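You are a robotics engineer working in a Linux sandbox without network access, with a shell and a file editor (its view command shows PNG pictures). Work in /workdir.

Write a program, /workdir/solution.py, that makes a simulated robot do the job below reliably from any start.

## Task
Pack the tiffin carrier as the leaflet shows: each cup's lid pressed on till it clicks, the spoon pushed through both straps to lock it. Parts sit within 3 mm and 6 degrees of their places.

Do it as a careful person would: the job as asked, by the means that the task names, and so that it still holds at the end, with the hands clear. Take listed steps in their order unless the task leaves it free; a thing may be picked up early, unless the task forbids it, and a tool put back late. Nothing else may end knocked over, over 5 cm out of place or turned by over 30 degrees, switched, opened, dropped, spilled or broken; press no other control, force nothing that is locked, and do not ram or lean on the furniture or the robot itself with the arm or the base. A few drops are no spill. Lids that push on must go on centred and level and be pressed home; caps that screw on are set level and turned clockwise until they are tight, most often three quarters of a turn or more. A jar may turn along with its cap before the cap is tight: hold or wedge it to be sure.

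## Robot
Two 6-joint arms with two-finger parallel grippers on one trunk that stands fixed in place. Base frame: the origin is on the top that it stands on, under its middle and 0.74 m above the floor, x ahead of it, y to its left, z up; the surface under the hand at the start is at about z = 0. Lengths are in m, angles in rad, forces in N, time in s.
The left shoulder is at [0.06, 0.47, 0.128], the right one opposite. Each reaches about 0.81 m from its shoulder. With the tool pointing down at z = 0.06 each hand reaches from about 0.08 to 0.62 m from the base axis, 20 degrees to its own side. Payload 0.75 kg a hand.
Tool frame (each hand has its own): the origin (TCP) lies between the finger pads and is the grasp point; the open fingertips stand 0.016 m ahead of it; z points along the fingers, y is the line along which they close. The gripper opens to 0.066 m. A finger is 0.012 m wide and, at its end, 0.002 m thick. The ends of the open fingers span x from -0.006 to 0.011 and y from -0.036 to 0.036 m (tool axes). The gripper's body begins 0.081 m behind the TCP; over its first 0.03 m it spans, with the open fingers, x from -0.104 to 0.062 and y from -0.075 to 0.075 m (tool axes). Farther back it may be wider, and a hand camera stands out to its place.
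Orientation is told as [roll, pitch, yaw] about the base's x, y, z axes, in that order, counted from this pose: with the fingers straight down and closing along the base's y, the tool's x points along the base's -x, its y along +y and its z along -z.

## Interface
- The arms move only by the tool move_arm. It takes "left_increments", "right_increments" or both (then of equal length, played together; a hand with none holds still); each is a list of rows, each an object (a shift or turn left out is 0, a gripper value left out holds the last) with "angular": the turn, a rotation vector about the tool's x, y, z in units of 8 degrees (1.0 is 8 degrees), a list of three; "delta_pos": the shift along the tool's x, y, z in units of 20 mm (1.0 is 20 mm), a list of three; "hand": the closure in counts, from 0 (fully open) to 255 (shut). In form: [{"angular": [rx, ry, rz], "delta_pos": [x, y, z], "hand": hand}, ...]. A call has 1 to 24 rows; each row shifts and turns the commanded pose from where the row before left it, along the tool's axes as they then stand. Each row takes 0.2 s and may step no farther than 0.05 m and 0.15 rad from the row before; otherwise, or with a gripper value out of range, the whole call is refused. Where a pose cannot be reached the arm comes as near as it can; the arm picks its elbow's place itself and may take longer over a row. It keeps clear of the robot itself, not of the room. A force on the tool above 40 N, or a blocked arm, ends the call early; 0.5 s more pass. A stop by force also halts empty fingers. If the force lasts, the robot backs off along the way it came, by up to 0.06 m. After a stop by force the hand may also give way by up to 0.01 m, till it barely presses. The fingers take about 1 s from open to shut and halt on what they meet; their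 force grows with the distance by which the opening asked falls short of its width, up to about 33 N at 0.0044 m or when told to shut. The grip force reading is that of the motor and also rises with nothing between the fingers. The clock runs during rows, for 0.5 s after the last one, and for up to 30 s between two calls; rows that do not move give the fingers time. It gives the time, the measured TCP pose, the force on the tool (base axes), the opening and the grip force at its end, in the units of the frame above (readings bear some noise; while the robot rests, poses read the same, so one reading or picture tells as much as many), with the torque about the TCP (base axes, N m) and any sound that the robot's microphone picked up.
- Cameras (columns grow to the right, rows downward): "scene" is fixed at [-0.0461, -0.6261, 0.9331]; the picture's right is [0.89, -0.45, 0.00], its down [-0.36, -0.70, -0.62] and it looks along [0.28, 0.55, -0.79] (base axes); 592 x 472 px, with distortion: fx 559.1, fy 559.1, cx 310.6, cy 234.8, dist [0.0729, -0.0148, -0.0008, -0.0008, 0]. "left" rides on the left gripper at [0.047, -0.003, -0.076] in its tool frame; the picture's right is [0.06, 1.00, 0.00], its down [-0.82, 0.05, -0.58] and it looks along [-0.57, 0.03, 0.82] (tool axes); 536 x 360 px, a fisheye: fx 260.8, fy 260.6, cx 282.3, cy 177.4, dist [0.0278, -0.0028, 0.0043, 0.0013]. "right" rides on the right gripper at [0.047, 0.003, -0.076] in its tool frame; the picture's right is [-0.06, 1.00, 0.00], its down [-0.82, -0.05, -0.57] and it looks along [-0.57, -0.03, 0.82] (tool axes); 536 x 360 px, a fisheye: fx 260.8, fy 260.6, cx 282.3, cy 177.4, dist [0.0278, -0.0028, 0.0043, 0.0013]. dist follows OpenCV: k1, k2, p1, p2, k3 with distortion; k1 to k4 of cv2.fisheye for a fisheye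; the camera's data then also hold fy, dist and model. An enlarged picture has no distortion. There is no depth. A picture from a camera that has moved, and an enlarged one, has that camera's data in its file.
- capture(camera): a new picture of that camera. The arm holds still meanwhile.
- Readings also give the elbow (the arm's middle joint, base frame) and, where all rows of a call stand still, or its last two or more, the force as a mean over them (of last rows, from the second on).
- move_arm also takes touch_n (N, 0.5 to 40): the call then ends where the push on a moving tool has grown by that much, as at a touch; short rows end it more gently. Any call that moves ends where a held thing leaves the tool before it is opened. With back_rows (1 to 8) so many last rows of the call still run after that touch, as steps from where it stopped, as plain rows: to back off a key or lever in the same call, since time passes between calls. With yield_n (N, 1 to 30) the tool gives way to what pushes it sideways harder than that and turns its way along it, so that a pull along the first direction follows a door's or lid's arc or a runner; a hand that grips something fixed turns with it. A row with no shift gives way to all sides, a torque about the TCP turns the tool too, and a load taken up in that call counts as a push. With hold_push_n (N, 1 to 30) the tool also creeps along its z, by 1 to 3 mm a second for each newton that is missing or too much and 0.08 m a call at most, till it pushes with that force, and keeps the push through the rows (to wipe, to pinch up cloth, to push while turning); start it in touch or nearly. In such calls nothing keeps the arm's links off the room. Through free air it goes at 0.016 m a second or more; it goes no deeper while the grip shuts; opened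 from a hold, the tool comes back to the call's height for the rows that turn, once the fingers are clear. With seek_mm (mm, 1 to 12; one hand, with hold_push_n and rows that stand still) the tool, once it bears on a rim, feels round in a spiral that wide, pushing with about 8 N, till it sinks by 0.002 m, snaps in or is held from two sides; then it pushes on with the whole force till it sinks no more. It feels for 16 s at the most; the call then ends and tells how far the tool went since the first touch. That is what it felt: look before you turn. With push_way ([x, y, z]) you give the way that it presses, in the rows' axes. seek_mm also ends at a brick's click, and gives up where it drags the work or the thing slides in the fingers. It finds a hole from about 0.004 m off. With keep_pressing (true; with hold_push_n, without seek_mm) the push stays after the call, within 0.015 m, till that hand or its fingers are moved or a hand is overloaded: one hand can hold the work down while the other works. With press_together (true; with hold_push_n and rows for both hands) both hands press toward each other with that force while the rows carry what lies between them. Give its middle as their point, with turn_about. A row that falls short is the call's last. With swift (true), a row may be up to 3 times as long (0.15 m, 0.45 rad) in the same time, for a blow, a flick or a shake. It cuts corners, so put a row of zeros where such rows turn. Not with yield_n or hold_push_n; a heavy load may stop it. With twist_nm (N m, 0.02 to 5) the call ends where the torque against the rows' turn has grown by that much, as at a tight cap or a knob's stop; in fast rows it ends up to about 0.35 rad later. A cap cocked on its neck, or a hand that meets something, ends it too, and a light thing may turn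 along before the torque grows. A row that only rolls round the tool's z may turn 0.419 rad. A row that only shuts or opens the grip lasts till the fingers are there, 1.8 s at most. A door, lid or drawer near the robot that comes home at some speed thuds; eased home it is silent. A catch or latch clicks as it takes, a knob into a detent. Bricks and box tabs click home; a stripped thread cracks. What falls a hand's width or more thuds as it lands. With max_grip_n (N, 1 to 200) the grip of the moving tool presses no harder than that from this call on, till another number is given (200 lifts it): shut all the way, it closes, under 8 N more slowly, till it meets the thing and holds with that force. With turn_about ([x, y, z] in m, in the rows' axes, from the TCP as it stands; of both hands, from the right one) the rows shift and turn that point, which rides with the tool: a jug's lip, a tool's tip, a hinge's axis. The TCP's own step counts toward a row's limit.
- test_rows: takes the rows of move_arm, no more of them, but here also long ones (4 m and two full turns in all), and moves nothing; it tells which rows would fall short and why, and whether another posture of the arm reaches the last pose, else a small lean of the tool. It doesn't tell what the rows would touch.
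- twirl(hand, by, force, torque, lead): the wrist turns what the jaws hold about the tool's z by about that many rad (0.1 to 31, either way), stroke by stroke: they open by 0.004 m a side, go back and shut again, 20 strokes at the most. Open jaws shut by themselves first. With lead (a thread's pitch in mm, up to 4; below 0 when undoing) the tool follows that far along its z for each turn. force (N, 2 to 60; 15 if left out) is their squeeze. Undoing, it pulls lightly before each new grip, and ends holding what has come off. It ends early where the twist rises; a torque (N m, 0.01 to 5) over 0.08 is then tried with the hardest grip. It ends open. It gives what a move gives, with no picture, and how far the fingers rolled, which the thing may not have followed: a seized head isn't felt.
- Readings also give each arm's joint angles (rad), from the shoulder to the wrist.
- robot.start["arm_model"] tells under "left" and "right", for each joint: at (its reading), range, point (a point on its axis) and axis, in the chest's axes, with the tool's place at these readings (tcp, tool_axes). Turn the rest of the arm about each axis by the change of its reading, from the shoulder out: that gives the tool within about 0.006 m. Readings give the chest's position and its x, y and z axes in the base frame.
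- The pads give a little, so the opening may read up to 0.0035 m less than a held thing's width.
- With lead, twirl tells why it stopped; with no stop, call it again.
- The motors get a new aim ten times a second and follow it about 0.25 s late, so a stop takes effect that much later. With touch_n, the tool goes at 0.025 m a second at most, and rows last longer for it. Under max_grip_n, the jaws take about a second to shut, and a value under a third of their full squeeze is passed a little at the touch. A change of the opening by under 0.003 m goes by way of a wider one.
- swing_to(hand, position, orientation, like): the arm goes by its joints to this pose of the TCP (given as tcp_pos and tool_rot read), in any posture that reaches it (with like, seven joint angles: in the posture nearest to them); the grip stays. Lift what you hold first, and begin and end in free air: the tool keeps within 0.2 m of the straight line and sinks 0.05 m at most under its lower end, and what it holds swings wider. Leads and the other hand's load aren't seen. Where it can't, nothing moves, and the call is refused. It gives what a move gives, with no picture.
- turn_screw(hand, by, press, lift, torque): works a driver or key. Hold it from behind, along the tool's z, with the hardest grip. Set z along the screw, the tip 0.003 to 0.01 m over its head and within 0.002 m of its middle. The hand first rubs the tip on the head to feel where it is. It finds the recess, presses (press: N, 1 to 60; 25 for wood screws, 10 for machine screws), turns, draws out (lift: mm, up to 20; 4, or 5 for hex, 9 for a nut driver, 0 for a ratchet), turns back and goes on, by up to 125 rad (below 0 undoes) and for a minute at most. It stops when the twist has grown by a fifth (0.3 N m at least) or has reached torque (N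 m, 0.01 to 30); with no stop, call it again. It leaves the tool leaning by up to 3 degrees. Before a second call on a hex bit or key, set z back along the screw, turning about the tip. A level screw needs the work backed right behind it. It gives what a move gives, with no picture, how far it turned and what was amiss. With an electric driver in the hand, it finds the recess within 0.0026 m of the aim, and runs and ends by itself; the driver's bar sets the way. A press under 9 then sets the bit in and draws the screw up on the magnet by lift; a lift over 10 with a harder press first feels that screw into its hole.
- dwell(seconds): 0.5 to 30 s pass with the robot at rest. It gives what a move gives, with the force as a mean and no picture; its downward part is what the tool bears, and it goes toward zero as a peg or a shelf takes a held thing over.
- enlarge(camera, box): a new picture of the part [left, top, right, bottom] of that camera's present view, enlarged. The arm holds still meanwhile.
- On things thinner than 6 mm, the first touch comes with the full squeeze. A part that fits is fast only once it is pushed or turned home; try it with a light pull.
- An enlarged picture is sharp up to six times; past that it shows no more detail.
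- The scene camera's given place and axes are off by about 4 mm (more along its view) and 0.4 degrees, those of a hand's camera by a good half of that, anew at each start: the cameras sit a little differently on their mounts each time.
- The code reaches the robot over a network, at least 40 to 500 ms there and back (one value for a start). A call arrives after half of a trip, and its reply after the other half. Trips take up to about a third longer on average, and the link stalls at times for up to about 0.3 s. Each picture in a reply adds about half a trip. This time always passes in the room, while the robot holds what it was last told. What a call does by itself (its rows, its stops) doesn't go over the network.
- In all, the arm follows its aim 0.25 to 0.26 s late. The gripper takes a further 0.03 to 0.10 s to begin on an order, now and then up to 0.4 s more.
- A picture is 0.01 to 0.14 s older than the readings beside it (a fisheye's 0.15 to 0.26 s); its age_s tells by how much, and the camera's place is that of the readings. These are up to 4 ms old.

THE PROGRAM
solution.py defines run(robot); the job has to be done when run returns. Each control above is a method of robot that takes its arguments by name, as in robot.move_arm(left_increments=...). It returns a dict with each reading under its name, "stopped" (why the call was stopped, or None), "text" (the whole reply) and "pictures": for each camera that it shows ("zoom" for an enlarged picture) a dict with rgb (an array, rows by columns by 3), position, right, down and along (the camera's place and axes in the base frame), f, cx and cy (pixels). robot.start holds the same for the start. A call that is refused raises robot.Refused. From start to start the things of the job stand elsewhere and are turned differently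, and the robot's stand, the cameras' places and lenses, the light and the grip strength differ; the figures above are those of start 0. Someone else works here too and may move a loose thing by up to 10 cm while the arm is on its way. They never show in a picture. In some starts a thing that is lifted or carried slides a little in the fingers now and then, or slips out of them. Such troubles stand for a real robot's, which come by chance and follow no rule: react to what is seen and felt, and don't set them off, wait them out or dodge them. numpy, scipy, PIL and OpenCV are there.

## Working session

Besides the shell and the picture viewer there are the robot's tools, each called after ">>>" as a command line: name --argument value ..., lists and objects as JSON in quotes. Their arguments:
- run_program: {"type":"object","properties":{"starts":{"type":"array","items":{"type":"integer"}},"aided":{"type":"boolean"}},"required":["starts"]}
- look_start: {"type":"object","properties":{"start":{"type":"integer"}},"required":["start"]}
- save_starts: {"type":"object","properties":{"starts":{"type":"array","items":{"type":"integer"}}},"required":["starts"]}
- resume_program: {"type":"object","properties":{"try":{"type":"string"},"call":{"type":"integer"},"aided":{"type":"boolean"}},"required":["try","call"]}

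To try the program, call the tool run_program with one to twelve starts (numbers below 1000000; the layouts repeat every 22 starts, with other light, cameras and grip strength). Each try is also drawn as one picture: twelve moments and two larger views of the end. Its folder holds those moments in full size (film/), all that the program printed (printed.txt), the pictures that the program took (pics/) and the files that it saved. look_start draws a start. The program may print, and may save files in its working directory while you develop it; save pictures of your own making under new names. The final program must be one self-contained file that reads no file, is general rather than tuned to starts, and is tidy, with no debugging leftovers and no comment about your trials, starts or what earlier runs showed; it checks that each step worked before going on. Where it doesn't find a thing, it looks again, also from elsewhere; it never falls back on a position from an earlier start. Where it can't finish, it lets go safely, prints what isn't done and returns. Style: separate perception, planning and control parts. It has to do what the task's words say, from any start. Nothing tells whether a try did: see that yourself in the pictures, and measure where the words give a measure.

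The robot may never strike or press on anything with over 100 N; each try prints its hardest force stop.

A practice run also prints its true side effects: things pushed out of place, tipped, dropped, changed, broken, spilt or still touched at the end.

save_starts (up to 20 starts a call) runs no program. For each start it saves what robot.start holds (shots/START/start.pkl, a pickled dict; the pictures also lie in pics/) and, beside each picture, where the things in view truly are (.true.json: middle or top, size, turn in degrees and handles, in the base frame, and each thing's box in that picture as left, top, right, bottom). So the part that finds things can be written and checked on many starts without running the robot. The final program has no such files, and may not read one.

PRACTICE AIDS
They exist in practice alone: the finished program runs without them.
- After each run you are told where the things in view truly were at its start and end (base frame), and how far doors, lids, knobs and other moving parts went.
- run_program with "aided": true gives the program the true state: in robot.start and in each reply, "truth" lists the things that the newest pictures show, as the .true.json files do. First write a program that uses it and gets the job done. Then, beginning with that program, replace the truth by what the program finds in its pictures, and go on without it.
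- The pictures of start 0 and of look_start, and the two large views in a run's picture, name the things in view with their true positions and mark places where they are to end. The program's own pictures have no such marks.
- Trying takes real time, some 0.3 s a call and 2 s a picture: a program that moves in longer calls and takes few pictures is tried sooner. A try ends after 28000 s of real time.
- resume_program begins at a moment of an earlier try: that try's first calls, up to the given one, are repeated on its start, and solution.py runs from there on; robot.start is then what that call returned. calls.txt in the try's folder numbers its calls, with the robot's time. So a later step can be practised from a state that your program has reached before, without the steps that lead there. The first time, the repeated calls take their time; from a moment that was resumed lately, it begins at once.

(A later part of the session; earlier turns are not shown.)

```bash
cd /workdir && cat src/40_world.py
```

```text
# ======================================================================================
# Perception: the world model
# ======================================================================================

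class Thing:
    """A part or a camera, with its pose relative to its bearer: a limb, a thing or none."""

    def __init__(self, kind, local, bearer=None):
        self.kind, self.shape = kind, SHAPES.get(kind)
        self.local, self.bearer = local, bearer

    def pose(self):
        return base_of(self.bearer) @ self.local

    def goes_with(self, other):
        return other in (self, self.bearer) or isinstance(self.bearer, Thing) and self.bearer.goes_with(other)

    def correct(self, change):
        self.local = nudged(self.local, change)


def base_of(bearer):
    return np.eye(4) if bearer is None else bearer.pose()


def axes_of(bearer):
    """Turns a delta from the bearer's axes into the base's."""
    return np.kron(np.eye(2), base_of(bearer)[:3, :3])


class World:
    """A Kalman filter over the poses of things and cameras and the errors of the limbs."""

    def __init__(self, start):
        self.things, self.slots, self.doubt = [], {}, np.zeros((0, 0))
        self.limbs = {name: self.enrol(Limb(name, start), Limb.DOUBT) for name in HANDS}
        self.cameras = {}
        for name, data in start["pictures"].items():
            limb = self.limbs.get(name)
            camera = Thing("camera", inverse(base_of(limb)) @ camera_pose(data), limb)
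            doubt = spread(2.3, 2.8, 0.25, 0.25) if limb else spread(5, 6, 0.45, 0.45)
            self.cameras[name] = self.enrol(camera, doubt)

    def enrol(self, item, doubt):
        slot = self.slots[item] = slice(len(self.doubt), len(self.doubt) + len(doubt))
        self.doubt = np.pad(self.doubt, (0, len(doubt)))
        self.doubt[slot, slot] = doubt
        return item

    def loose(self, kind):
        return [thing for thing in self.things if thing.kind == kind and thing.bearer is None]

    def held_by(self, limb):
        return next((thing for thing in self.things if thing.bearer is limb), None)

    def slopes(self, item, origin):
        """How the item's delta about this origin depends on the state."""
        if item is None:
            return np.zeros((6, len(self.doubt)))
        is_limb = isinstance(item, Limb)
        result = self.slopes(None if is_limb else item.bearer, origin)
        own = item.sensitivity() if is_limb else axes_of(item.bearer)
        result[:, self.slots[item]] = lever(origin - item.pose()[:3, 3]) @ own
        return result

    def surprise(self, rows, values, noise):
        return values @ np.linalg.solve(rows @ self.doubt @ rows.T + noise, values)

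    def update(self, rows, values, noise):
        shared = rows @ self.doubt
        gain = np.linalg.solve(shared @ rows.T + noise, shared).T
        lessened = self.doubt - gain @ shared
        self.doubt = (lessened + lessened.T) / 2
        for item, slot in self.slots.items():
            item.correct(gain[slot] @ values)

    def loosen(self, thing, doubt):
        """Allows that the thing has moved on its bearer."""
        axes, slot = axes_of(thing.bearer), self.slots[thing]
        self.doubt[slot, slot] += axes.T @ doubt @ axes

    def unsettle(self, limb, angles):
        """Allows that the joints' offsets have changed by about these angles."""
        index = self.slots[limb].start + np.arange(6)
        self.doubt[index, index] += np.square(angles)

    def pin(self, thing, place, doubt, reference=None):
        """Takes in that the thing stands at this place, as seen from the reference."""
        origin = thing.pose()[:3, 3]
        rows = self.slopes(thing, origin) - self.slopes(reference, origin)
        self.update(rows, difference(place, thing.pose()), doubt)

    def hand_over(self, thing, bearer):
        place = thing.pose()
        change = np.eye(len(self.doubt))
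        change[self.slots[thing]] = axes_of(bearer).T @ (self.slopes(thing, place[:3, 3])
                                                         - self.slopes(bearer, place[:3, 3]))
        self.doubt = change @ self.doubt @ change.T
        thing.bearer, thing.local = bearer, inverse(base_of(bearer)) @ place

    def fixtures(self):
        return [(HEAD_POLE, pose())] + [limb.base() for limb in self.limbs.values()]


class Eyes:
    """Takes pictures and corrects the world model by them."""

    def __init__(self, robot, world):
        self.robot, self.world = robot, world
        self.scene_lens = Lens(robot.start["pictures"]["scene"])

    def hand_picture(self, limb):
        picture = Picture(self.robot.capture(camera=limb.name)["pictures"][limb.name], limb.name)
        start = self.robot.start
        mount = inverse(Limb(limb.name, start).pose()) @ camera_pose(start["pictures"][limb.name])
        limb.read_pose(picture.read_pose @ inverse(mount))
        return picture

    def scene_tile(self, centre, width):
        size = self.scene_lens.size
        half = size / size[0] * np.clip(width, size[0] / 6, size[0]) / 2
        centre = np.clip(centre, half, size - half)
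        corners = np.r_[centre - half, centre + half].round().astype(int)
        return self.robot.enlarge(camera="scene", box=corners.tolist())["pictures"]["zoom"]

    def scene_picture(self, point, radius):
        """An enlarged view of a ball."""
        seen = carry(inverse(self.world.cameras["scene"].pose()), point)
        width = 2.6 * radius * self.scene_lens.focal[0] / seen[2]
        return Picture(self.scene_tile(self.scene_lens.project(seen), width), "scene")

    def screens(self, picture, things=()):
        """What may hide these things in the picture."""
        world = self.world
        screens = [(*fixture, 3 * MM) for fixture in world.fixtures()]
        for name, limb in world.limbs.items():
            if name == picture.camera:
                screens += [(*link, 1.2 * MM) for link in limb.shapes() if link[0] is not PALM]
            else:
                screens += [(*link, 3 * MM) for link in limb.shapes()]
        return screens + [(t.shape, t.pose(), -0.3 * MM) for t in world.things if t not in things]

    def outline(self, picture, thing):
        return visible_outline(thing.shape, thing.pose(), picture, self.world.cameras[picture.camera].pose(),
                               self.screens(picture, [thing]))

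    def match(self, picture, anchor, samples, slack, blur):
        """Fits edge samples that go with the anchor, which may have moved within the slack.

        The blur is what the samples' own errors leave open. Gives the fit with the rows,
        values and noise for the filter.
        """
        world, camera = self.world, self.world.cameras[picture.camera]
        origin = samples[:, 0].mean(axis=0)
        slopes = world.slopes(anchor, origin) - world.slopes(camera, origin)
        shift = lever(origin - base_of(anchor)[:3, 3])
        fit = Fit(picture, camera.pose(), samples, origin,
                  slopes @ world.doubt @ slopes.T + shift @ slack @ shift.T + blur)
        floor = np.hypot(0.2, 0.4 * fit.pixel / MM)
        noise = np.eye(6) + fit.rows @ (blur + spread(floor, floor, 0.25, 0.2)) @ fit.rows.T
        return fit, (fit.rows @ slopes, fit.values, noise)

    def measure(self, picture, thing, slack=spread(0, 0, 0, 0), whole=False):
        """Corrects the thing's pose; as a whole, it is seen with all that it bears.

        Tells whether it is there, or None if the picture cannot show that.
        """
        parts = [t for t in self.world.things if t.goes_with(thing)] if whole else [thing]
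        outlines = [self.outline(picture, part) for part in parts]
        samples = np.concatenate([outline for outline, _ in outlines])
        if len(samples) < 16 or max(share for _, share in outlines) < 0.25:
            return None
        fit, reading = self.match(picture, thing, samples, slack, 0)
        if fit.quality < 0.42:
            return False
        if self.world.surprise(*reading) > 14:
            self.world.loosen(thing, slack)
        if self.world.surprise(*reading) > 60:
            return False
        self.world.update(*reading)
        return True

    def align(self, picture, things):
        """Finds where a hand's camera is from things that are roughly known."""
        samples = np.concatenate([self.outline(picture, thing)[0] for thing in things])
        if len(samples) > 30:
            fit, reading = self.match(picture, None, samples, spread(0, 0, 0, 0), spread(2, 2, 0.5, 0.5))
            if fit.quality > 0.3:
                self.world.update(*reading)

    def check_mount(self, picture):
        """Finds how a hand's camera sits from the fingers that it shows."""
        limb, camera = self.world.limbs[picture.camera], self.world.cameras[picture.camera]
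        samples = np.concatenate([visible_outline(*finger, picture, camera.pose(), [])[0]
                                  for finger in limb.shapes()[3:]])
        fit, reading = self.match(picture, limb, samples, spread(0, 0, 0, 0), spread(0.2, 0.3, 0.3, 0.3))
        if fit.quality > 0.5 and self.world.surprise(*reading) < 30:
            self.world.update(*reading)
```

```bash
cd /workdir && cat src/60_planning.py src/70_control.py
```

```text
# ======================================================================================
# Planning: grasps
#
# A grasp holds the tool's pose in the part's axes, the part's width there, the openings
# for taking and for letting go, and what it costs to choose it.
# ======================================================================================

Grasp = namedtuple("Grasp", "tool width opening release cost")
Transfer = namedtuple("Transfer", "limb grasp turn place cost")
ROUND = ("pickle cup", "chutney cup", "lid")


def pinch(point, bearing, lean, roll=0):
    """The tool pose that closes along the bearing, its pads reaching down to the point."""
    rot = rot_z((bearing - 90) * DEG) @ rot_x(roll * DEG) @ rot_y(lean * DEG) @ TOOL_DOWN
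    pad = np.multiply(point, MM) + UP * PAD_RADIUS * (abs(rot[2, 0]) + abs(rot[2, 2]))
    return pose(pad - rot @ PAD, rot)


def both_ways(*angles):
    return [0] + [side * angle for angle in angles for side in (-1, 1)]


def grasps_for(thing):
    def family(point, bearings, leans, sizes, cost=0, roll=0):
        return [Grasp(pinch(point, bearing, lean, roll), *np.multiply(sizes, MM), cost + abs(lean) / 15)
                for bearing in bearings for lean in leans]

    steep = both_ways(15, 28, 38, 45, 50, 54)
    if thing.kind == "lid":
        options = family((0, 0, 8.7), [0], steep, (12.4, 30, 20))
    elif thing.kind in ROUND:
        options = (family((26, 0, 23.5), [0, 180], both_ways(12, 24), (2.3, 16, 8))
                   + family((0, 0, 17), [0], steep, (53, 66, 66), cost=0.3))
    elif thing.kind == "cover":
        options = family((0, 0, 37.5), [0], steep[:7], (8.6, 30, 24))
    elif thing.kind == "spoon":
        depth = min(4, thing.pose()[2, 3] / MM)
        options = [grasp for roll in both_ways(8, 16, 24) for grasp in
                   family((62, 0, -depth), [90, -90], steep, (12.5, 40, 38), abs(roll) / 4, roll)]
    else:
        floor = 49 if thing.kind == "rice tier" else 44
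        options = [grasp for angle in both_ways(15, 30) for grasp in
                   family(rot_z(angle * DEG) @ [0, 63, floor], [90 + angle, angle - 90],
                          both_ways(12, 24), (2.7, 18, 10), abs(angle) / 15)]
    return sorted(options, key=lambda grasp: grasp.cost)


def symmetries(thing):
    count = 24 if thing.kind in ROUND else 1 if thing.kind == "spoon" else 2
    return [pose(rot=rot_z(2 * np.pi * k / count)) for k in range(count)]


# ======================================================================================
# Planning: clearance and paths
# ======================================================================================

def gap_between(movers, obstacles, limit):
    """The least distance between two lists of placed shapes, or the limit if that is less."""
    if not obstacles:
        return limit
    centres = np.array([carry(place, shape.centre) for shape, place in obstacles])
    radii = np.array([shape.radius for shape, _ in obstacles])
    for shape, place in movers:
        for k in np.flatnonzero(norm(centres - carry(place, shape.centre)) < radii + shape.radius + limit):
            other, where = obstacles[k]
            relative = inverse(where) @ place
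            limit = other.gap_to(carry(relative, shape.skin), limit)
            limit = shape.gap_to(carry(inverse(relative), other.skin), limit)
            if limit <= 0:
                return 0
    return limit


def height_of(movers):
    return min((shape.skin @ place[2, :3]).min() + place[2, 3] for shape, place in movers)


def strain(joints):
    """What a posture costs: more near the joints' limits and with the arm stretched."""
    room = np.minimum(joints - JOINT_LOW, JOINT_HIGH - joints).min()
    if room < 0.03 or joints[2] < 0.42 or joints[4] < 0.2:
        return np.inf
    return (max(0, 1 - room / 0.25) ** 2 + 8 * max(0, 1.15 - joints[2]) ** 2
            + 4 * max(0, 0.6 - joints[4]) + 0.04 * joints[5] ** 2)


def straight(limb, start, goal, step=4 * MM):
    """The joint path on which the tool goes straight from one pose to another."""
    delta = difference(goal, start)
    count = int(max(norm(delta[:3]) / step, norm(delta[3:]) / 0.05)) + 1
    return [limb.solve(nudged(start, delta * (k + 1) / count)) for k in range(count)]


class Planner:
    """Chooses arms, grasps, spots and paths in the world as it is known."""

    def __init__(self, world):
        self.world = world

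    def obstacles(self, limb, without=()):
        world = self.world
        links = [link for other in world.limbs.values() if other is not limb for link in other.shapes()]
        things = [(t.shape, t.pose()) for t in world.things if t not in without and not t.goes_with(limb)]
        return world.fixtures() + links + things

    def overhang(self, tool):
        """How far the hand reaches out over the table beyond the things that are known."""
        spots = np.concatenate([carry(t.pose(), t.shape.skin[::12]) for t in self.world.things]
                               + [[[0, 0, 0], self.world.limbs["left"].shoulder[:3, 3]]])
        planes = ConvexHull(spots[:, :2]).equations
        hand = carry(tool, PALM.skin[::12])
        return max(0, (hand[:, :2] @ planes[:, :2].T + planes[:, 2]).max())

    def crowding(self, limb, tools, opening, obstacles):
        """What it costs that the hand passes near things at these poses."""
        gap = 15 * MM
        for tool in tools:
            links = limb.shapes(limb.solve(tool), opening)
            gap = min(gap, height_of(links[1:3]) / 2, gap_between(links[1:3], obstacles, 2 * gap) / 2)
            gap = gap_between(links[3:], obstacles, gap)
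            if gap < 1.5 * MM:
                return np.inf
        return 9 * MM / gap - 0.6 + 12 * self.overhang(tools[0])

    def best_stance(self, limb, ways, opening, obstacles, bound):
        """The cost and index of the best of these ways, each a list of tool poses."""
        costs = [max(strain(limb.true_joints(tool) - limb.errors[:6]) for tool in (way[0], way[-1]))
                 for way in ways]
        best = np.inf, None
        for k in np.argsort(costs):
            if costs[k] >= min(bound, best[0]):
                break
            cost = costs[k] + self.crowding(limb, ways[k], opening, obstacles)
            if cost < min(bound, best[0]):
                best = cost, k
        return best

    def transfer(self, thing, way_in, bound, source=None):
        """The best way to take a thing and bring it to the first pose of the way in.

        The way in holds the thing's poses from its place back to free air.
        """
        source = thing.pose() if source is None else source
        turns, best = symmetries(thing), None
        for grasp, limb in itertools.product(grasps_for(thing), self.world.limbs.values()):
            obstacles = self.obstacles(limb, [thing])
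            ways = [[place @ turn @ grasp.tool for place in way_in] for turn in turns]
            put, j = self.best_stance(limb, ways, grasp.release, obstacles, bound - grasp.cost)
            if j is None:
                continue
            ways = [[raised(source @ turn @ grasp.tool, height) for height in (0, 0.02, 0.05)] for turn in turns]
            take, i = self.best_stance(limb, ways, grasp.opening, obstacles, bound - grasp.cost - put)
            if i is not None:
                bound = grasp.cost + put + take
                best = Transfer(limb, grasp, turns[i], way_in[0] @ turns[j], bound)
        return best

    def route(self, limb, goal, lowest=0):
        """Joint paths, leg by leg, that lead to a tool pose and keep what is held upright."""
        held, obstacles = self.world.held_by(limb), self.obstacles(limb)

        def upright(joints):
            if held is None:
                return joints
            return limb.solve(levelled(limb.pose(joints) @ held.local) @ inverse(held.local))

        def gap(joints):
            links = limb.shapes(joints)
            load = [(held.shape, links[2][1] @ held.local)] if held else []
            least = min(height_of(links[1:] + load), gap_between(links[2:3] + load, links[:1], 25 * MM))
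            return gap_between(links[1:] + load, obstacles, least)

        def via(tool, height, radius):
            tool = raised(tool, max(0, max(lowest, height) - tool[2, 3]))
            outward = (tool[:3, 3] - limb.shoulder[:3, 3]) * [1, 1, 0]
            for reach in np.linspace(min(radius, norm(outward)), 0.36, 12):
                joints = limb.solve(pose(unit(outward) * reach - outward) @ tool)
                if np.isfinite(strain(joints)):
                    break
            return joints

        def leg(first, last):
            count = int(abs(last - first).max() / 0.04 + norm(difference(limb.pose(last), limb.pose(first))[:3]) / 0.02)
            return [upright(first + (last - first) * (k + 1) / (count + 1)) for k in range(count)] + [last]

        ends = limb.joints, limb.solve(goal)
        needs = [min(20 * MM, 0.7 * gap(end)) for end in ends]
        best = -np.inf, None
        for radius, height in itertools.product((1, 0.4, 0.28), (0, 0.1, 0.14, 0.19, 0.25, 0.29, 0.33)):
            stops = ends[0], via(limb.pose(), height, radius), via(goal, height, radius), ends[1]
            legs = [leg(first, last) for first, last in zip(stops, stops[1:])]
            spare = 0
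            for path, need in ((legs[1], 20 * MM), (legs[0], needs[0]), (legs[2], needs[1])):
                for joints in path:
                    if spare > best[0]:
                        within = (joints > JOINT_LOW).all() and (joints < JOINT_HIGH).all()
                        spare = min(spare, gap(joints) - need) if within else -np.inf
            best = max(best, (spare, legs), key=lambda option: option[0])
            if spare == 0:
                break
        if best[0] < -12 * MM:
            raise Setback("no free way for the arm")
        return best[1]


# ======================================================================================
# Control
# ======================================================================================

class Arm:
    """Drives a limb. A joint rests off its command by its droop and trails it by its friction."""

    FRICTION = np.array([[3, 9, 8, 2.5, 4.5, 2.5], [0, 1.8, 0, 0, 0, 0]]) * 1e-3
    DROOP = np.array([[0, 3.5, 0, 0, 1.5, 0], [0, 3, 1.7, 8, 4, 0]]) * 1e-3
    COMPLIANCE = np.array([12, 7.6, 4.4, 33, 13, 80]) * 1e-3

    def __init__(self, robot, world, limb):
        self.robot, self.world, self.limb = robot, world, limb
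        self.aim, self.aim_known = limb.reckoned(limb.joints), False
        self.trims = {way: np.zeros(6) for way in (-1, 1)}
        self.reply, self.clicks = robot.start, 0

    def take_in(self, reply):
        self.reply = reply
        self.clicks += "click" in reply["text"].lower()
        for limb in self.world.limbs.values():
            before = limb.joints
            limb.read(reply)
            self.world.unsettle(limb, 0.002 * np.sqrt(abs(limb.joints - before)))

    def command(self, joints, ways, push=0 * UP):
        """The joint command that holds these readings, each joint moving one way or resting."""
        held, tool = self.world.held_by(self.limb), self.limb.pose(joints)
        forces = [(2, PAD, -push)] + ([(2, held.local[:3, 3], -UP * WEIGHTS[held.kind])] if held else [])
        load = gravity_torques(joints)
        trim = (self.trims[1] * (1 + ways) + self.trims[-1] * (1 - ways)) / 2
        return (joints + trim + ways * (self.FRICTION[0] + self.FRICTION[1] * abs(load))
                - self.DROOP[0] - self.DROOP[1] * load - self.COMPLIANCE * joint_torques(joints, forces))

    def send(self, commands, closure=None):
        """Plays joint commands as rows; the robot keeps its last aim between calls."""
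        rows = []
        for goal in map(self.limb.reckoned, commands):
            start, delta = self.aim, difference(goal, self.aim)
            count = int(max(norm(delta[:3]) / 0.048, norm(delta[3:]) / 0.145)) + 1
            for k in range(count):
                aim = nudged(start, delta * (k + 1) / count)
                step = inverse(self.aim) @ aim
                rows.append({"delta_pos": (step[:3, 3] / 0.02).tolist(),
                             "angular": (vector_of(step[:3, :3]) / (8 * DEG)).tolist()})
                self.aim = aim
        if closure is not None:
            rows[0]["hand"] = closure
        for chunk in np.array_split(rows, -(-len(rows) // 24)):
            self.take_in(self.robot.move_arm(**{self.limb.name + "_increments": list(chunk)}))
            if self.reply["stopped"]:
                self.aim, self.aim_known = self.limb.reckoned(self.limb.joints), False
                raise Setback(f"the arm stopped: {self.reply['stopped']}")

    def regain_aim(self):
        """Sets the robot's aim anew; this needs free air."""
        name = self.limb.name
        self.take_in(self.robot.swing_to(hand=name, position=self.reply[name + "_tcp_pos"],
                                         orientation=self.reply[name + "_tool_rot"],
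                                         like=self.reply[name + "_joint angles"]))

    def paced(self, path, speed):
        """One joint vector for each row of a path, starting and ending softly."""
        tools = [self.limb.reckoned(joints) for joints in path]
        deltas = np.array([difference(b, a) for a, b in zip(tools, tools[1:])])
        effort = np.cumsum(np.r_[0, np.maximum(norm(deltas[:, :3]), 0.3 * norm(deltas[:, 3:])) + 1e-9])
        count = int(effort[-1] / (0.2 * speed) + min(2, effort[-1] / 0.01)) + 1
        rates = np.minimum(2.5, np.minimum(np.arange(count), np.arange(count)[::-1]) + 1)
        marks = np.cumsum(rates) / rates.sum() * effort[-1]
        return list(np.array([np.interp(marks, effort, column) for column in np.transpose(path)]).T)

    def follow(self, legs, speed, free=True):
        """Follows joint paths, leading each joint by its friction; in free air it learns the lead."""
        commands, last = [], self.limb.joints
        for path in legs:
            rows = self.paced([last] + path, speed)
            moves = np.ptp([last] + rows, axis=0) > 0.0012
            for joints in rows:
                ways, last = np.sign(joints - last) * moves, joints
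                commands.append(self.command(joints, ways))
        self.send(commands + commands[-1:] + [self.command(last, 0)])
        if free:
            for way, trim in self.trims.items():
                trim += 0.5 * (ways == way) * np.clip(last - self.limb.joints, -0.008, 0.008)
                trim.clip(-0.015, 0.015, out=trim)

    def travel(self, legs):
        if not self.aim_known:
            self.aim = self.limb.reckoned(self.limb.joints)
            self.regain_aim()
            self.aim_known = True
        self.follow(legs, 0.17)

    def slide(self, goal, speed=0.06, free=True):
        self.follow([straight(self.limb, self.limb.pose(), goal)], speed, free)

    def miss(self, goal, point=PAD):
        """How far a point of the tool is from where it would be at the goal; turns count too."""
        tool = self.limb.pose()
        return np.hypot(norm(carry(tool, point) - carry(goal, point)), 0.05 * norm(difference(tool, goal)[3:]))

    def settle(self, goal, tolerance, point=PAD):
        for _ in range(6):
            if self.miss(goal, point) < tolerance:
                break
            self.slide(goal)

    def press(self, goal, push, rows=3):
        """Aims at the goal while the fingertips push with this force."""
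        joints = self.limb.solve(goal)
        ways = np.clip((self.limb.solve(pose(unit(push) * MM) @ goal) - joints) / 0.001, -1, 1)
        start = joints_for(inverse(self.limb.shoulder) @ self.aim)
        self.send(np.linspace(start, self.command(joints, ways, push), rows + 1)[1:])

    def relax(self):
        self.send([self.command(self.limb.joints, 0)])

    def grip(self, opening):
        closure = int(round(255 * (1 - opening / FULL_OPENING)))
        self.take_in(self.robot.move_arm(**{self.limb.name + "_increments": [{"hand": closure}]}))
```

```bash
cd /workdir && cat src/80_job.py exp/e1.py tools/dev.py tools/build.sh tools/lib.py tools/replay.py tools/fake.py
```

```text
# ======================================================================================
# The job
# ======================================================================================

WEIGHTS = {"rice tier": 2.0, "empty tier": 1.0, "cover": 0.7, "pickle cup": 0.3, "chutney cup": 0.3,
           "lid": 0.1, "spoon": 0.3}
FRAME_FLOOR, TIER_PITCH, TIER_FLOOR, LID_SEAT, STRAP_TOP = np.array([5, 56, 6, 26.5, 203.3]) * MM
CUP_RADIUS, CUP_BEARINGS = 32.5 * MM, (90 * DEG, 210 * DEG, 330 * DEG)
NUDGED, SLIPPED = spread(3, 0.1, 0.1, 3), spread(2, 2, 4, 4)
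RESTS = {"left": pose([0.30, 0.47, 0.31], TOOL_DOWN),
         "right": pose([0.06, -0.88, 0.31], rot_z(-np.pi / 2) @ TOOL_DOWN)}


class Packer:
    def __init__(self, robot):
        self.world = World(robot.start)
        self.eyes, self.planner = Eyes(robot, self.world), Planner(self.world)
        self.arms = {limb: Arm(robot, self.world, limb) for limb in self.world.limbs.values()}

    def go(self, limb, goal, lowest=0):
        self.arms[limb].travel(self.planner.route(limb, goal, lowest))

    def look(self, limb, thing, slack, whole=False):
        picture = self.eyes.hand_picture(limb)
        return self.eyes.measure(picture, thing, slack, whole)

    def calibrate(self, limb):
        picture = self.eyes.hand_picture(limb)
        self.eyes.check_mount(picture)
        self.eyes.align(picture, self.world.things)
        for thing in sorted(self.world.things, key=lambda t: norm(t.pose()[:3, 3] - limb.pose()[:3, 3]))[:8]:
            self.eyes.measure(picture, thing)

    def take(self, thing, transfer):
        limb, grasp, arm = transfer.limb, transfer.grasp, self.arms[transfer.limb]
        thing.local = thing.local @ transfer.turn
        arm.grip(FULL_OPENING)
        self.go(limb, raised(thing.pose() @ grasp.tool, 0.07))
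        self.calibrate(limb)
        arm.grip(grasp.opening)
        arm.slide(raised(thing.pose() @ grasp.tool, 0.026))
        if not self.look(limb, thing, NUDGED):
            raise Setback(f"the {thing.kind} is not where it was")
        arm.settle(raised(thing.pose() @ grasp.tool, 0.023), 2.5 * MM)
        arm.slide(raised(thing.pose() @ grasp.tool, 0.003))
        arm.settle(thing.pose() @ grasp.tool, 0.8 * MM)
        arm.grip(0)
        self.world.hand_over(thing, limb)
        self.world.loosen(thing, SLIPPED)
        arm.slide(raised(limb.pose(), 0.04))
        if not self.look(limb, thing, SLIPPED):
            raise Setback(f"the {thing.kind} is not in the hand")


def tiles(P):
    size=P.eyes.scene_lens.size
    return [P.eyes.scene_tile(size*np.array([u,v]),size[0]*0.37) for v in (0,.5,1) for u in (0,.5,1)]
def both(P,limb,thing,frame):
    pic=P.eyes.hand_picture(limb); P.eyes.measure(pic,thing,SLIPPED); P.eyes.measure(pic,frame,NUDGED,True)
    pic=P.eyes.scene_picture(carry(frame.pose(),UP*0.15),0.13); P.eyes.measure(pic,frame,NUDGED,True); P.eyes.measure(pic,thing,SLIPPED)
def put(P,kind,frame,seat,top,force=(3,)):
    L=P.world.limbs['left']
    thing=min(P.world.loose(kind),key=lambda t:norm(t.pose()[:3,3]-L.shoulder[:3,3]))
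    tr=P.planner.transfer(thing,[raised(frame.pose()@seat,h) for h in np.linspace(0,top,5)],12)
    if tr is None: say('no transfer',kind); return
    say('== take',kind,tr.limb.name,'cost %.1f/%.1f'%(tr.cost,tr.grasp.cost))
    limb=tr.limb; arm=P.arms[limb]; seat=inverse(frame.pose())@tr.place
    P.take(thing,tr)
    say('inhand',difference(tr.grasp.tool@thing.local,pose())*1e3)
    goal=lambda h: raised(frame.pose()@seat@inverse(thing.local),h)
    P.eyes.scene_picture(carry(frame.pose(),UP*0.1),0.2)
    for t in DEV.truth:
        if t['name']=='tiffin frame' and norm(t['centre'][:2]-frame.pose()[:2,3])>0.006: say('FRAME MOVED',t); frame.local=pose(t['centre'][:2]+[0],rot_z(t['yaw']*DEG)); P.world.loosen(frame,NUDGED)
    P.go(limb,goal(top+0.015))
    both(P,limb,thing,frame)
    arm.settle(goal(top),0.6*MM)
    both(P,limb,thing,frame)
    say('inhand',difference(tr.grasp.tool@thing.local,pose())*1e3)
    arm.settle(goal(top-0.003),0.6*MM)
    for h in list(np.arange(top-0.012,0.012,-0.03))+[0.010,0.005,0.0]: arm.slide(goal(h),0.03)
    for f in force:
        arm.press(goal(0),-UP*f); say(terr(thing))
    arm.relax()
    P.eyes.hand_picture(limb)
    P.world.hand_over(thing,frame); P.world.loosen(thing,spread(2,3,2,2))
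    arm.grip(tr.grasp.release)
    arm.slide(raised(limb.pose(),0.05))
    both(P,limb,thing,frame)
    say('seat',difference(thing.local,seat)*1e3,[ (t['centre'],t['foot_top_z'],t['yaw'],t['tilt']) for t in DEV.truth if norm(t['centre'][:2]-frame.pose()[:2,3])<0.06])
    return thing
def body(R):
    P=Packer(R); w=P.world
    for limb in w.limbs.values(): P.go(limb,RESTS[limb.name],0.31)
    R.capture(camera='scene'); truth_things(P); tiles(P)
    w.things.append(w.enrol(Thing('leaflet',pose([0.58,0.15,0],rot_z(-0.05))),spread(0.01,0.01,0.01,0.01)))
    P.calibrate(w.limbs['left'])
    frame=w.loose('frame')[0]
    for lv,k in enumerate(('rice tier','empty tier','empty tier','cover')):
        z=FRAME_FLOOR+lv*TIER_PITCH
        put(P,k,frame,pose(UP*z),STRAP_TOP+0.008-z)
        if lv==1:
            for a in CUP_BEARINGS[:2]:
                s=pose(rot=rot_z(a))@pose([CUP_RADIUS,0,z+TIER_FLOOR])
                cup=put(P,'pickle cup',frame,s,0.068)
                if cup: c1=cup
            put(P,'lid',frame,raised(levelled(c1.local,s[2,3]),LID_SEAT),0.04,(2,4,6,8,11,14))
def run(robot): dev_run(robot,body)
# ---------------- development wrapper (never part of the final file) ----------------
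import pickle, time, traceback
np.set_printoptions(precision=1, suppress=True, linewidth=200)
KIND={'tiffin frame':'frame','tiffin cover':'cover','locking spoon':'spoon','cup lid':'lid'}
class DEV: log=[]; lines=[]; truth=[]; t=0; npic=0; hook=None
def say(*a):
    DEV.lines.append('%3d %5.0f '%(len(DEV.log),DEV.t)+' '.join(str(x) for x in a))
class Rec:
    def __init__(s,r):
        s.r=r; s.start=r.start; s.Refused=r.Refused; DEV.truth=r.start.get('truth',[])
    def __getattr__(s,name):
        def f(**kw):
            r=getattr(s.r,name)(**kw)
            d={k:v for k,v in r.items() if k!='pictures'}
            d['pictures']={c:{k:v for k,v in p.items() if k!='rgb'} for c,p in r.get('pictures',{}).items()}
            DEV.log.append((name,kw,d)); DEV.t=r.get('time',DEV.t); DEV.truth=r.get('truth') or DEV.truth
            extra=[l for l in r['text'].split('\n') if not l.startswith(('time','left_','right_','chest','left joints','right joints','taken'))]
            if (extra and name!='enlarge') or r['stopped']: say('  !!',name,r['stopped'],extra)
            return r
        return f
MID={'frame':101.7,'rice tier':31,'empty tier':31,'pickle cup':16,'chutney cup':16,'lid':10,'cover':25,'spoon':0}
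def terr(thing):
    if thing.kind not in MID or not DEV.truth: return ''
    T=thing.pose(); c=carry(T,UP*MID[thing.kind]*MM)
    ts=[t for t in DEV.truth if KIND.get(t['name'],t['name'])==thing.kind]
    if not ts: return ''
    t=min(ts,key=lambda t:norm(t['centre']-c))
    e=(c-t['centre'])*1e3
    if norm(e)>60: return 'err far'
    y='' if thing.kind in ROUND else ' yaw %.1f'%((yaw_of(T)/DEG-t['yaw']+90)%180-90)
    return 'err %s%s tilt %.1f/%s'%(e,y,tilt_of(T)/DEG,t['tilt'])
def wrap(cls,name,after=None,before=None):
    f=getattr(cls,name)
    def g(s,*a,**k):
        b=before(s,*a,**k) if before else None
        r=f(s,*a,**k)
        if after: after(s,r,b,*a,**k)
        return r
    setattr(cls,name,g)
def _match(s,r,b,picture,anchor,samples,*a):
    DEV.fit=r[0]; DEV.sur=s.world.surprise(*r[1])
    if not isinstance(anchor,Thing): say('   fit',picture.camera,'mount' if anchor else 'align','n',len(samples),'q %.2f'%r[0].quality,'sur %.0f'%DEV.sur,r[0].delta*1e3)
    if DEV.hook: DEV.hook(picture,anchor,r[0])
wrap(Eyes,'match',_match)
def _m0(s,picture,thing,*a,**k): DEV.fit=None
def _m1(s,r,b,picture,thing,*a,**k):
    f=DEV.fit
    if f is not None: say('   see',picture.camera,thing.kind,r,'n',len(f.samples),'q %.2f'%f.quality,'sur %.0f'%DEV.sur,f.delta[:3]*1e3,f.delta[3:]/DEG,terr(thing))
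wrap(Eyes,'measure',_m1,_m0)
wrap(Arm,'follow',lambda s,r,b,legs,*a,**k: say('  mv',s.limb.name[0],(s.limb.pose()[:3,3]*1e3).round().astype(int),'miss',difference(s.limb.pose(),s.limb.pose(legs[-1][-1]))[:3]*1e3,'dq',(s.limb.joints-legs[-1][-1])*1e3,'F',s.reply[s.limb.name+'_force']))
wrap(Arm,'press',lambda s,r,b,goal,push,*a,**k: say('  press',push,'off',difference(s.limb.pose(),goal)*1e3,'F',s.reply[s.limb.name+'_force']))
wrap(Arm,'grip',lambda s,r,b,o,*a,**k: say('  grip %.1f -> %.1f'%(o*1e3,s.limb.opening*1e3),s.reply[s.limb.name+'_grasp_force']))
def truth_things(P):
    w=P.world
    for t in DEV.truth:
        k=KIND.get(t['name'],t['name'])
        if k not in SHAPES: continue
        T=pose(t['centre'][:2]+[0.0134 if k=='spoon' else 0],rot_z(t['yaw']*DEG))
        w.things.append(w.enrol(Thing(k,T),spread(1,0.1,0.05,1)))
        if k=='spoon': w.things.append(w.enrol(Thing('spoon rest',levelled(T,0)),spread(1,0.1,0.05,1)))
def dev_run(robot,body):
    t0=time.process_time(); R=Rec(robot)
    try: body(R)
    except Exception: say(traceback.format_exc()); print(traceback.format_exc()[-200:])
    say('cpu %.0f'%(time.process_time()-t0))
    if type(robot).__name__ not in ('Fake','Replay'):
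        pickle.dump((robot.start,DEV.log),open('log.pkl','wb')); open('dev.txt','w').write('\n'.join(DEV.lines)+'\n')
#!/bin/bash
# build.sh final | build.sh [experiment.py]
cd /workdir
if [ "$1" = final ]; then cat src/*.py > solution.py; else cat src/*.py tools/dev.py ${1:-exp/full.py} > solution.py; fi
python3 -m py_compile solution.py && wc -l solution.py
import glob,sys,pickle,json,time,os
sys.path.insert(0,'/workdir/tools')
from mont import mont
for _f in sorted(glob.glob('/workdir/src/[0-8]*.py')): exec(compile(open(_f).read(),_f,'exec'))
np.set_printoptions(precision=2,suppress=True,linewidth=200)
def loadpic(f):
    d=json.load(open(f[:-4]+'.json')); d['rgb']=cv2.imread(f)[...,::-1].copy(); return d
KIND={'tiffin frame':'frame','tiffin cover':'cover','locking spoon':'spoon','cup lid':'lid'}
def truth_pose(t):
    k=KIND.get(t['name'],t['name'])
    return k,pose(t['centre'][:2]+[0.0134 if k=='spoon' else t['foot_top_z'][0]],rot_z(t['yaw']*DEG))
def shot(s):
    return pickle.load(open(f'/workdir/shots/{s}/start.pkl','rb')),json.load(open(f'/workdir/shots/{s}/pics/000_scene.true.json'))['things']
def dots(im,uv,col=(0,255,255),k=1):
    for u in uv:
        if abs(u).max()<5000: cv2.circle(im,(int((u[0]+.5)*k*16-8),int((u[1]+.5)*k*16-8)),12,col,-1,cv2.LINE_AA,4)
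def bgr(rgb,k=1,gain=1.0): return cv2.resize(np.clip(rgb[...,::-1]*float(gain),0,255).astype(np.uint8),None,fx=k,fy=k,interpolation=cv2.INTER_CUBIC if k>=1 else cv2.INTER_AREA)
# replays a try's replies through its own program (or the present one); use: exec(open(..).read()) then play(run, ...)
import sys,pickle,json,glob,numpy as np,cv2
sys.path.insert(0,'/workdir/tools')
from mont import mont
class Halt(BaseException): pass
def load(run,own=True):
    f=f'/workdir/runs/{run}/solution.py' if own else '/workdir/solution.py'
    exec(compile(open(f).read(),f,'exec'),globals())
def loadlog(run):
    start,log=pickle.load(open(f'/workdir/runs/{run}/log.pkl','rb'))
    files=sorted((f for f in glob.glob(f'/workdir/runs/{run}/pics/*.png') if '/000_' not in f),key=lambda f:int(f.split('/')[-1].split('_')[0])); k=0
    for name,kw,d in log:
        for c,p in d['pictures'].items(): p['file']=files[k] if k<len(files) else None; k+=1
    return start,log
def withrgb(p):
    im=cv2.imdecode(p['png'],1) if 'png' in p else cv2.imread(p['file'])
    return dict(p,rgb=im[...,::-1].copy())
class Replay:
    class Refused(Exception): pass
    def __init__(s,run,stop=None):
        s.start,s.log=loadlog(run); s.i=0; s.stop=stop or len(s.log)
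    def __getattr__(s,name):
        def f(**kw):
            if s.i>=s.stop: raise Halt()
            n,k,d=s.log[s.i]
            if n!=name: print('DIVERGED at',s.i,n,name); raise Halt()
            s.i+=1
            return dict(d,pictures={c:withrgb(p) for c,p in d['pictures'].items()})
        return f
def dots(im,uv,col=(0,255,255),k=1,r=12):
    for u in uv:
        if abs(u).max()<5000: cv2.circle(im,(int((u[0]+.5)*k*16-8),int((u[1]+.5)*k*16-8)),r,col,-1,cv2.LINE_AA,4)
def bgr(rgb,k=1,gain=1.0): return cv2.resize(np.clip(rgb[...,::-1]*float(gain),0,255).astype(np.uint8),None,fx=k,fy=k,interpolation=cv2.INTER_CUBIC if k>=1 else cv2.INTER_AREA)
def play(name,stop=None,show=(),k=1.4,cols=2):
    ims={}; keep={}
    def hook(picture,anchor,fit):
        n=len(DEV.log); keep['picture']=picture
        if n in show:
            if n not in ims: ims[n]=bgr(picture.rgb,k,min(2.5,200/np.percentile(picture.rgb,97)))
            px=fit.projection(fit.delta)[0]
            dots(ims[n],px[fit.hits>0],(0,255,255),k); dots(ims[n],px[fit.hits==0],(255,0,255),k)
    DEV.hook=hook; DEV.log=[]; DEV.lines=[]
    init=Packer.__init__
    def g(s,*a): init(s,*a); keep['P']=s
    Packer.__init__=g
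    try: run(Replay(name,stop or (max(show) if show else None)))
    except Halt: pass
    Packer.__init__=init
    if ims: cv2.imwrite('/workdir/v/a.png',mont(list(ims.values()),min(cols,len(ims)),1,[str(n) for n in ims]))
    return keep
def crops(name,wanted,size=420,cols=4,stop=None):
    """wanted: {call: kind}; draws each fit enlarged"""
    ims=[];labels=[]
    def hook(picture,anchor,fit):
        n=len(DEV.log)
        if getattr(anchor,'kind','-')==wanted.get(n):
            px=fit.projection(fit.delta)[0]; c=(px.min(0)+px.max(0))/2; h=np.ptp(px,axis=0).max()*.58; k=size/2/h
            im=cv2.warpAffine(picture.rgb,np.c_[np.eye(2)*k,size/2-c*k],(size,size),flags=cv2.INTER_CUBIC); im=bgr(im,1,min(3,220/np.percentile(im,99)))
            q=(px-c)*k+size/2; dots(im,q[fit.hits>0],(0,255,255),1,16); dots(im,q[fit.hits==0],(255,0,255),1,16); ims.append(im); labels.append('%d q%.2f'%(n,fit.quality))
    DEV.hook=hook; DEV.log=[]; DEV.lines=[]
    try: run(Replay(name,max(wanted)))
    except Halt: pass
    cv2.imwrite('/workdir/v/a.png',mont(ims,min(cols,len(ims)),1,labels))
# a kinematic stand-in for the robot: catches plain bugs before a real try
import sys,pickle,json,numpy as np
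g={'__name__':'sol'}; exec(compile(open('/workdir/solution.py').read(),'solution.py','exec'),g); globals().update({k:v for k,v in g.items() if not k.startswith('__')})
from scipy.spatial.transform import Rotation as Rot
class Fake:
    class Refused(Exception): pass
    replay=True
    def __init__(s,n):
        s.start=pickle.load(open(f'/workdir/shots/{n}/start.pkl','rb'))
        s.start['truth']=json.load(open(f'/workdir/shots/{n}/pics/000_scene.true.json'))['things']
        s.T={h:Limb(h,s.start).pose() for h in HANDS}; s.w={h:0.066 for h in HANDS}; s.t=0
    def rep(s):
        r=dict(s.start,pictures={},stopped=None,text='time',time=s.t)
        for h in HANDS:
            r[h+'_tcp_pos']=s.T[h][:3,3].tolist(); r[h+'_tool_rot']=Rot.from_matrix(s.T[h][:3,:3]@TOOL_DOWN).as_euler('xyz').tolist(); r[h+'_grip_width']=s.w[h]
        return r
    def swing_to(s,**k): return s.rep()
    def move_arm(s,**k):
        json.dumps(k)
        for h in HANDS:
            rows=k.get(h+'_increments',[]); assert len(rows)<=24
            for r in rows:
                d=np.array(r.get('delta_pos',[0,0,0]))*.02; a=np.array(r.get('angular',[0,0,0]))*8*DEG; assert norm(d)<=.05 and norm(a)<=.15
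                s.T[h]=s.T[h]@pose(d,rot_of(a)); s.t+=.2
                if 'hand' in r: s.w[h]=.066*(1-r['hand']/255)
        return s.rep()
    def capture(s,camera): return dict(text='taken',stopped=None,pictures={camera:s.start['pictures'][camera]})
    def enlarge(s,camera,box): return dict(text='taken',stopped=None,pictures={'zoom':s.start['pictures'][camera]})
Arm.command=lambda s,j,w,push=None: j
Eyes.hand_picture=Eyes.scene_picture=Eyes.check_mount=Eyes.align=lambda *a,**k: None
Eyes.measure=lambda *a,**k: True
run(Fake(int(sys.argv[1]))); print('\n'.join(l for l in DEV.lines if '  mv' not in l))
```

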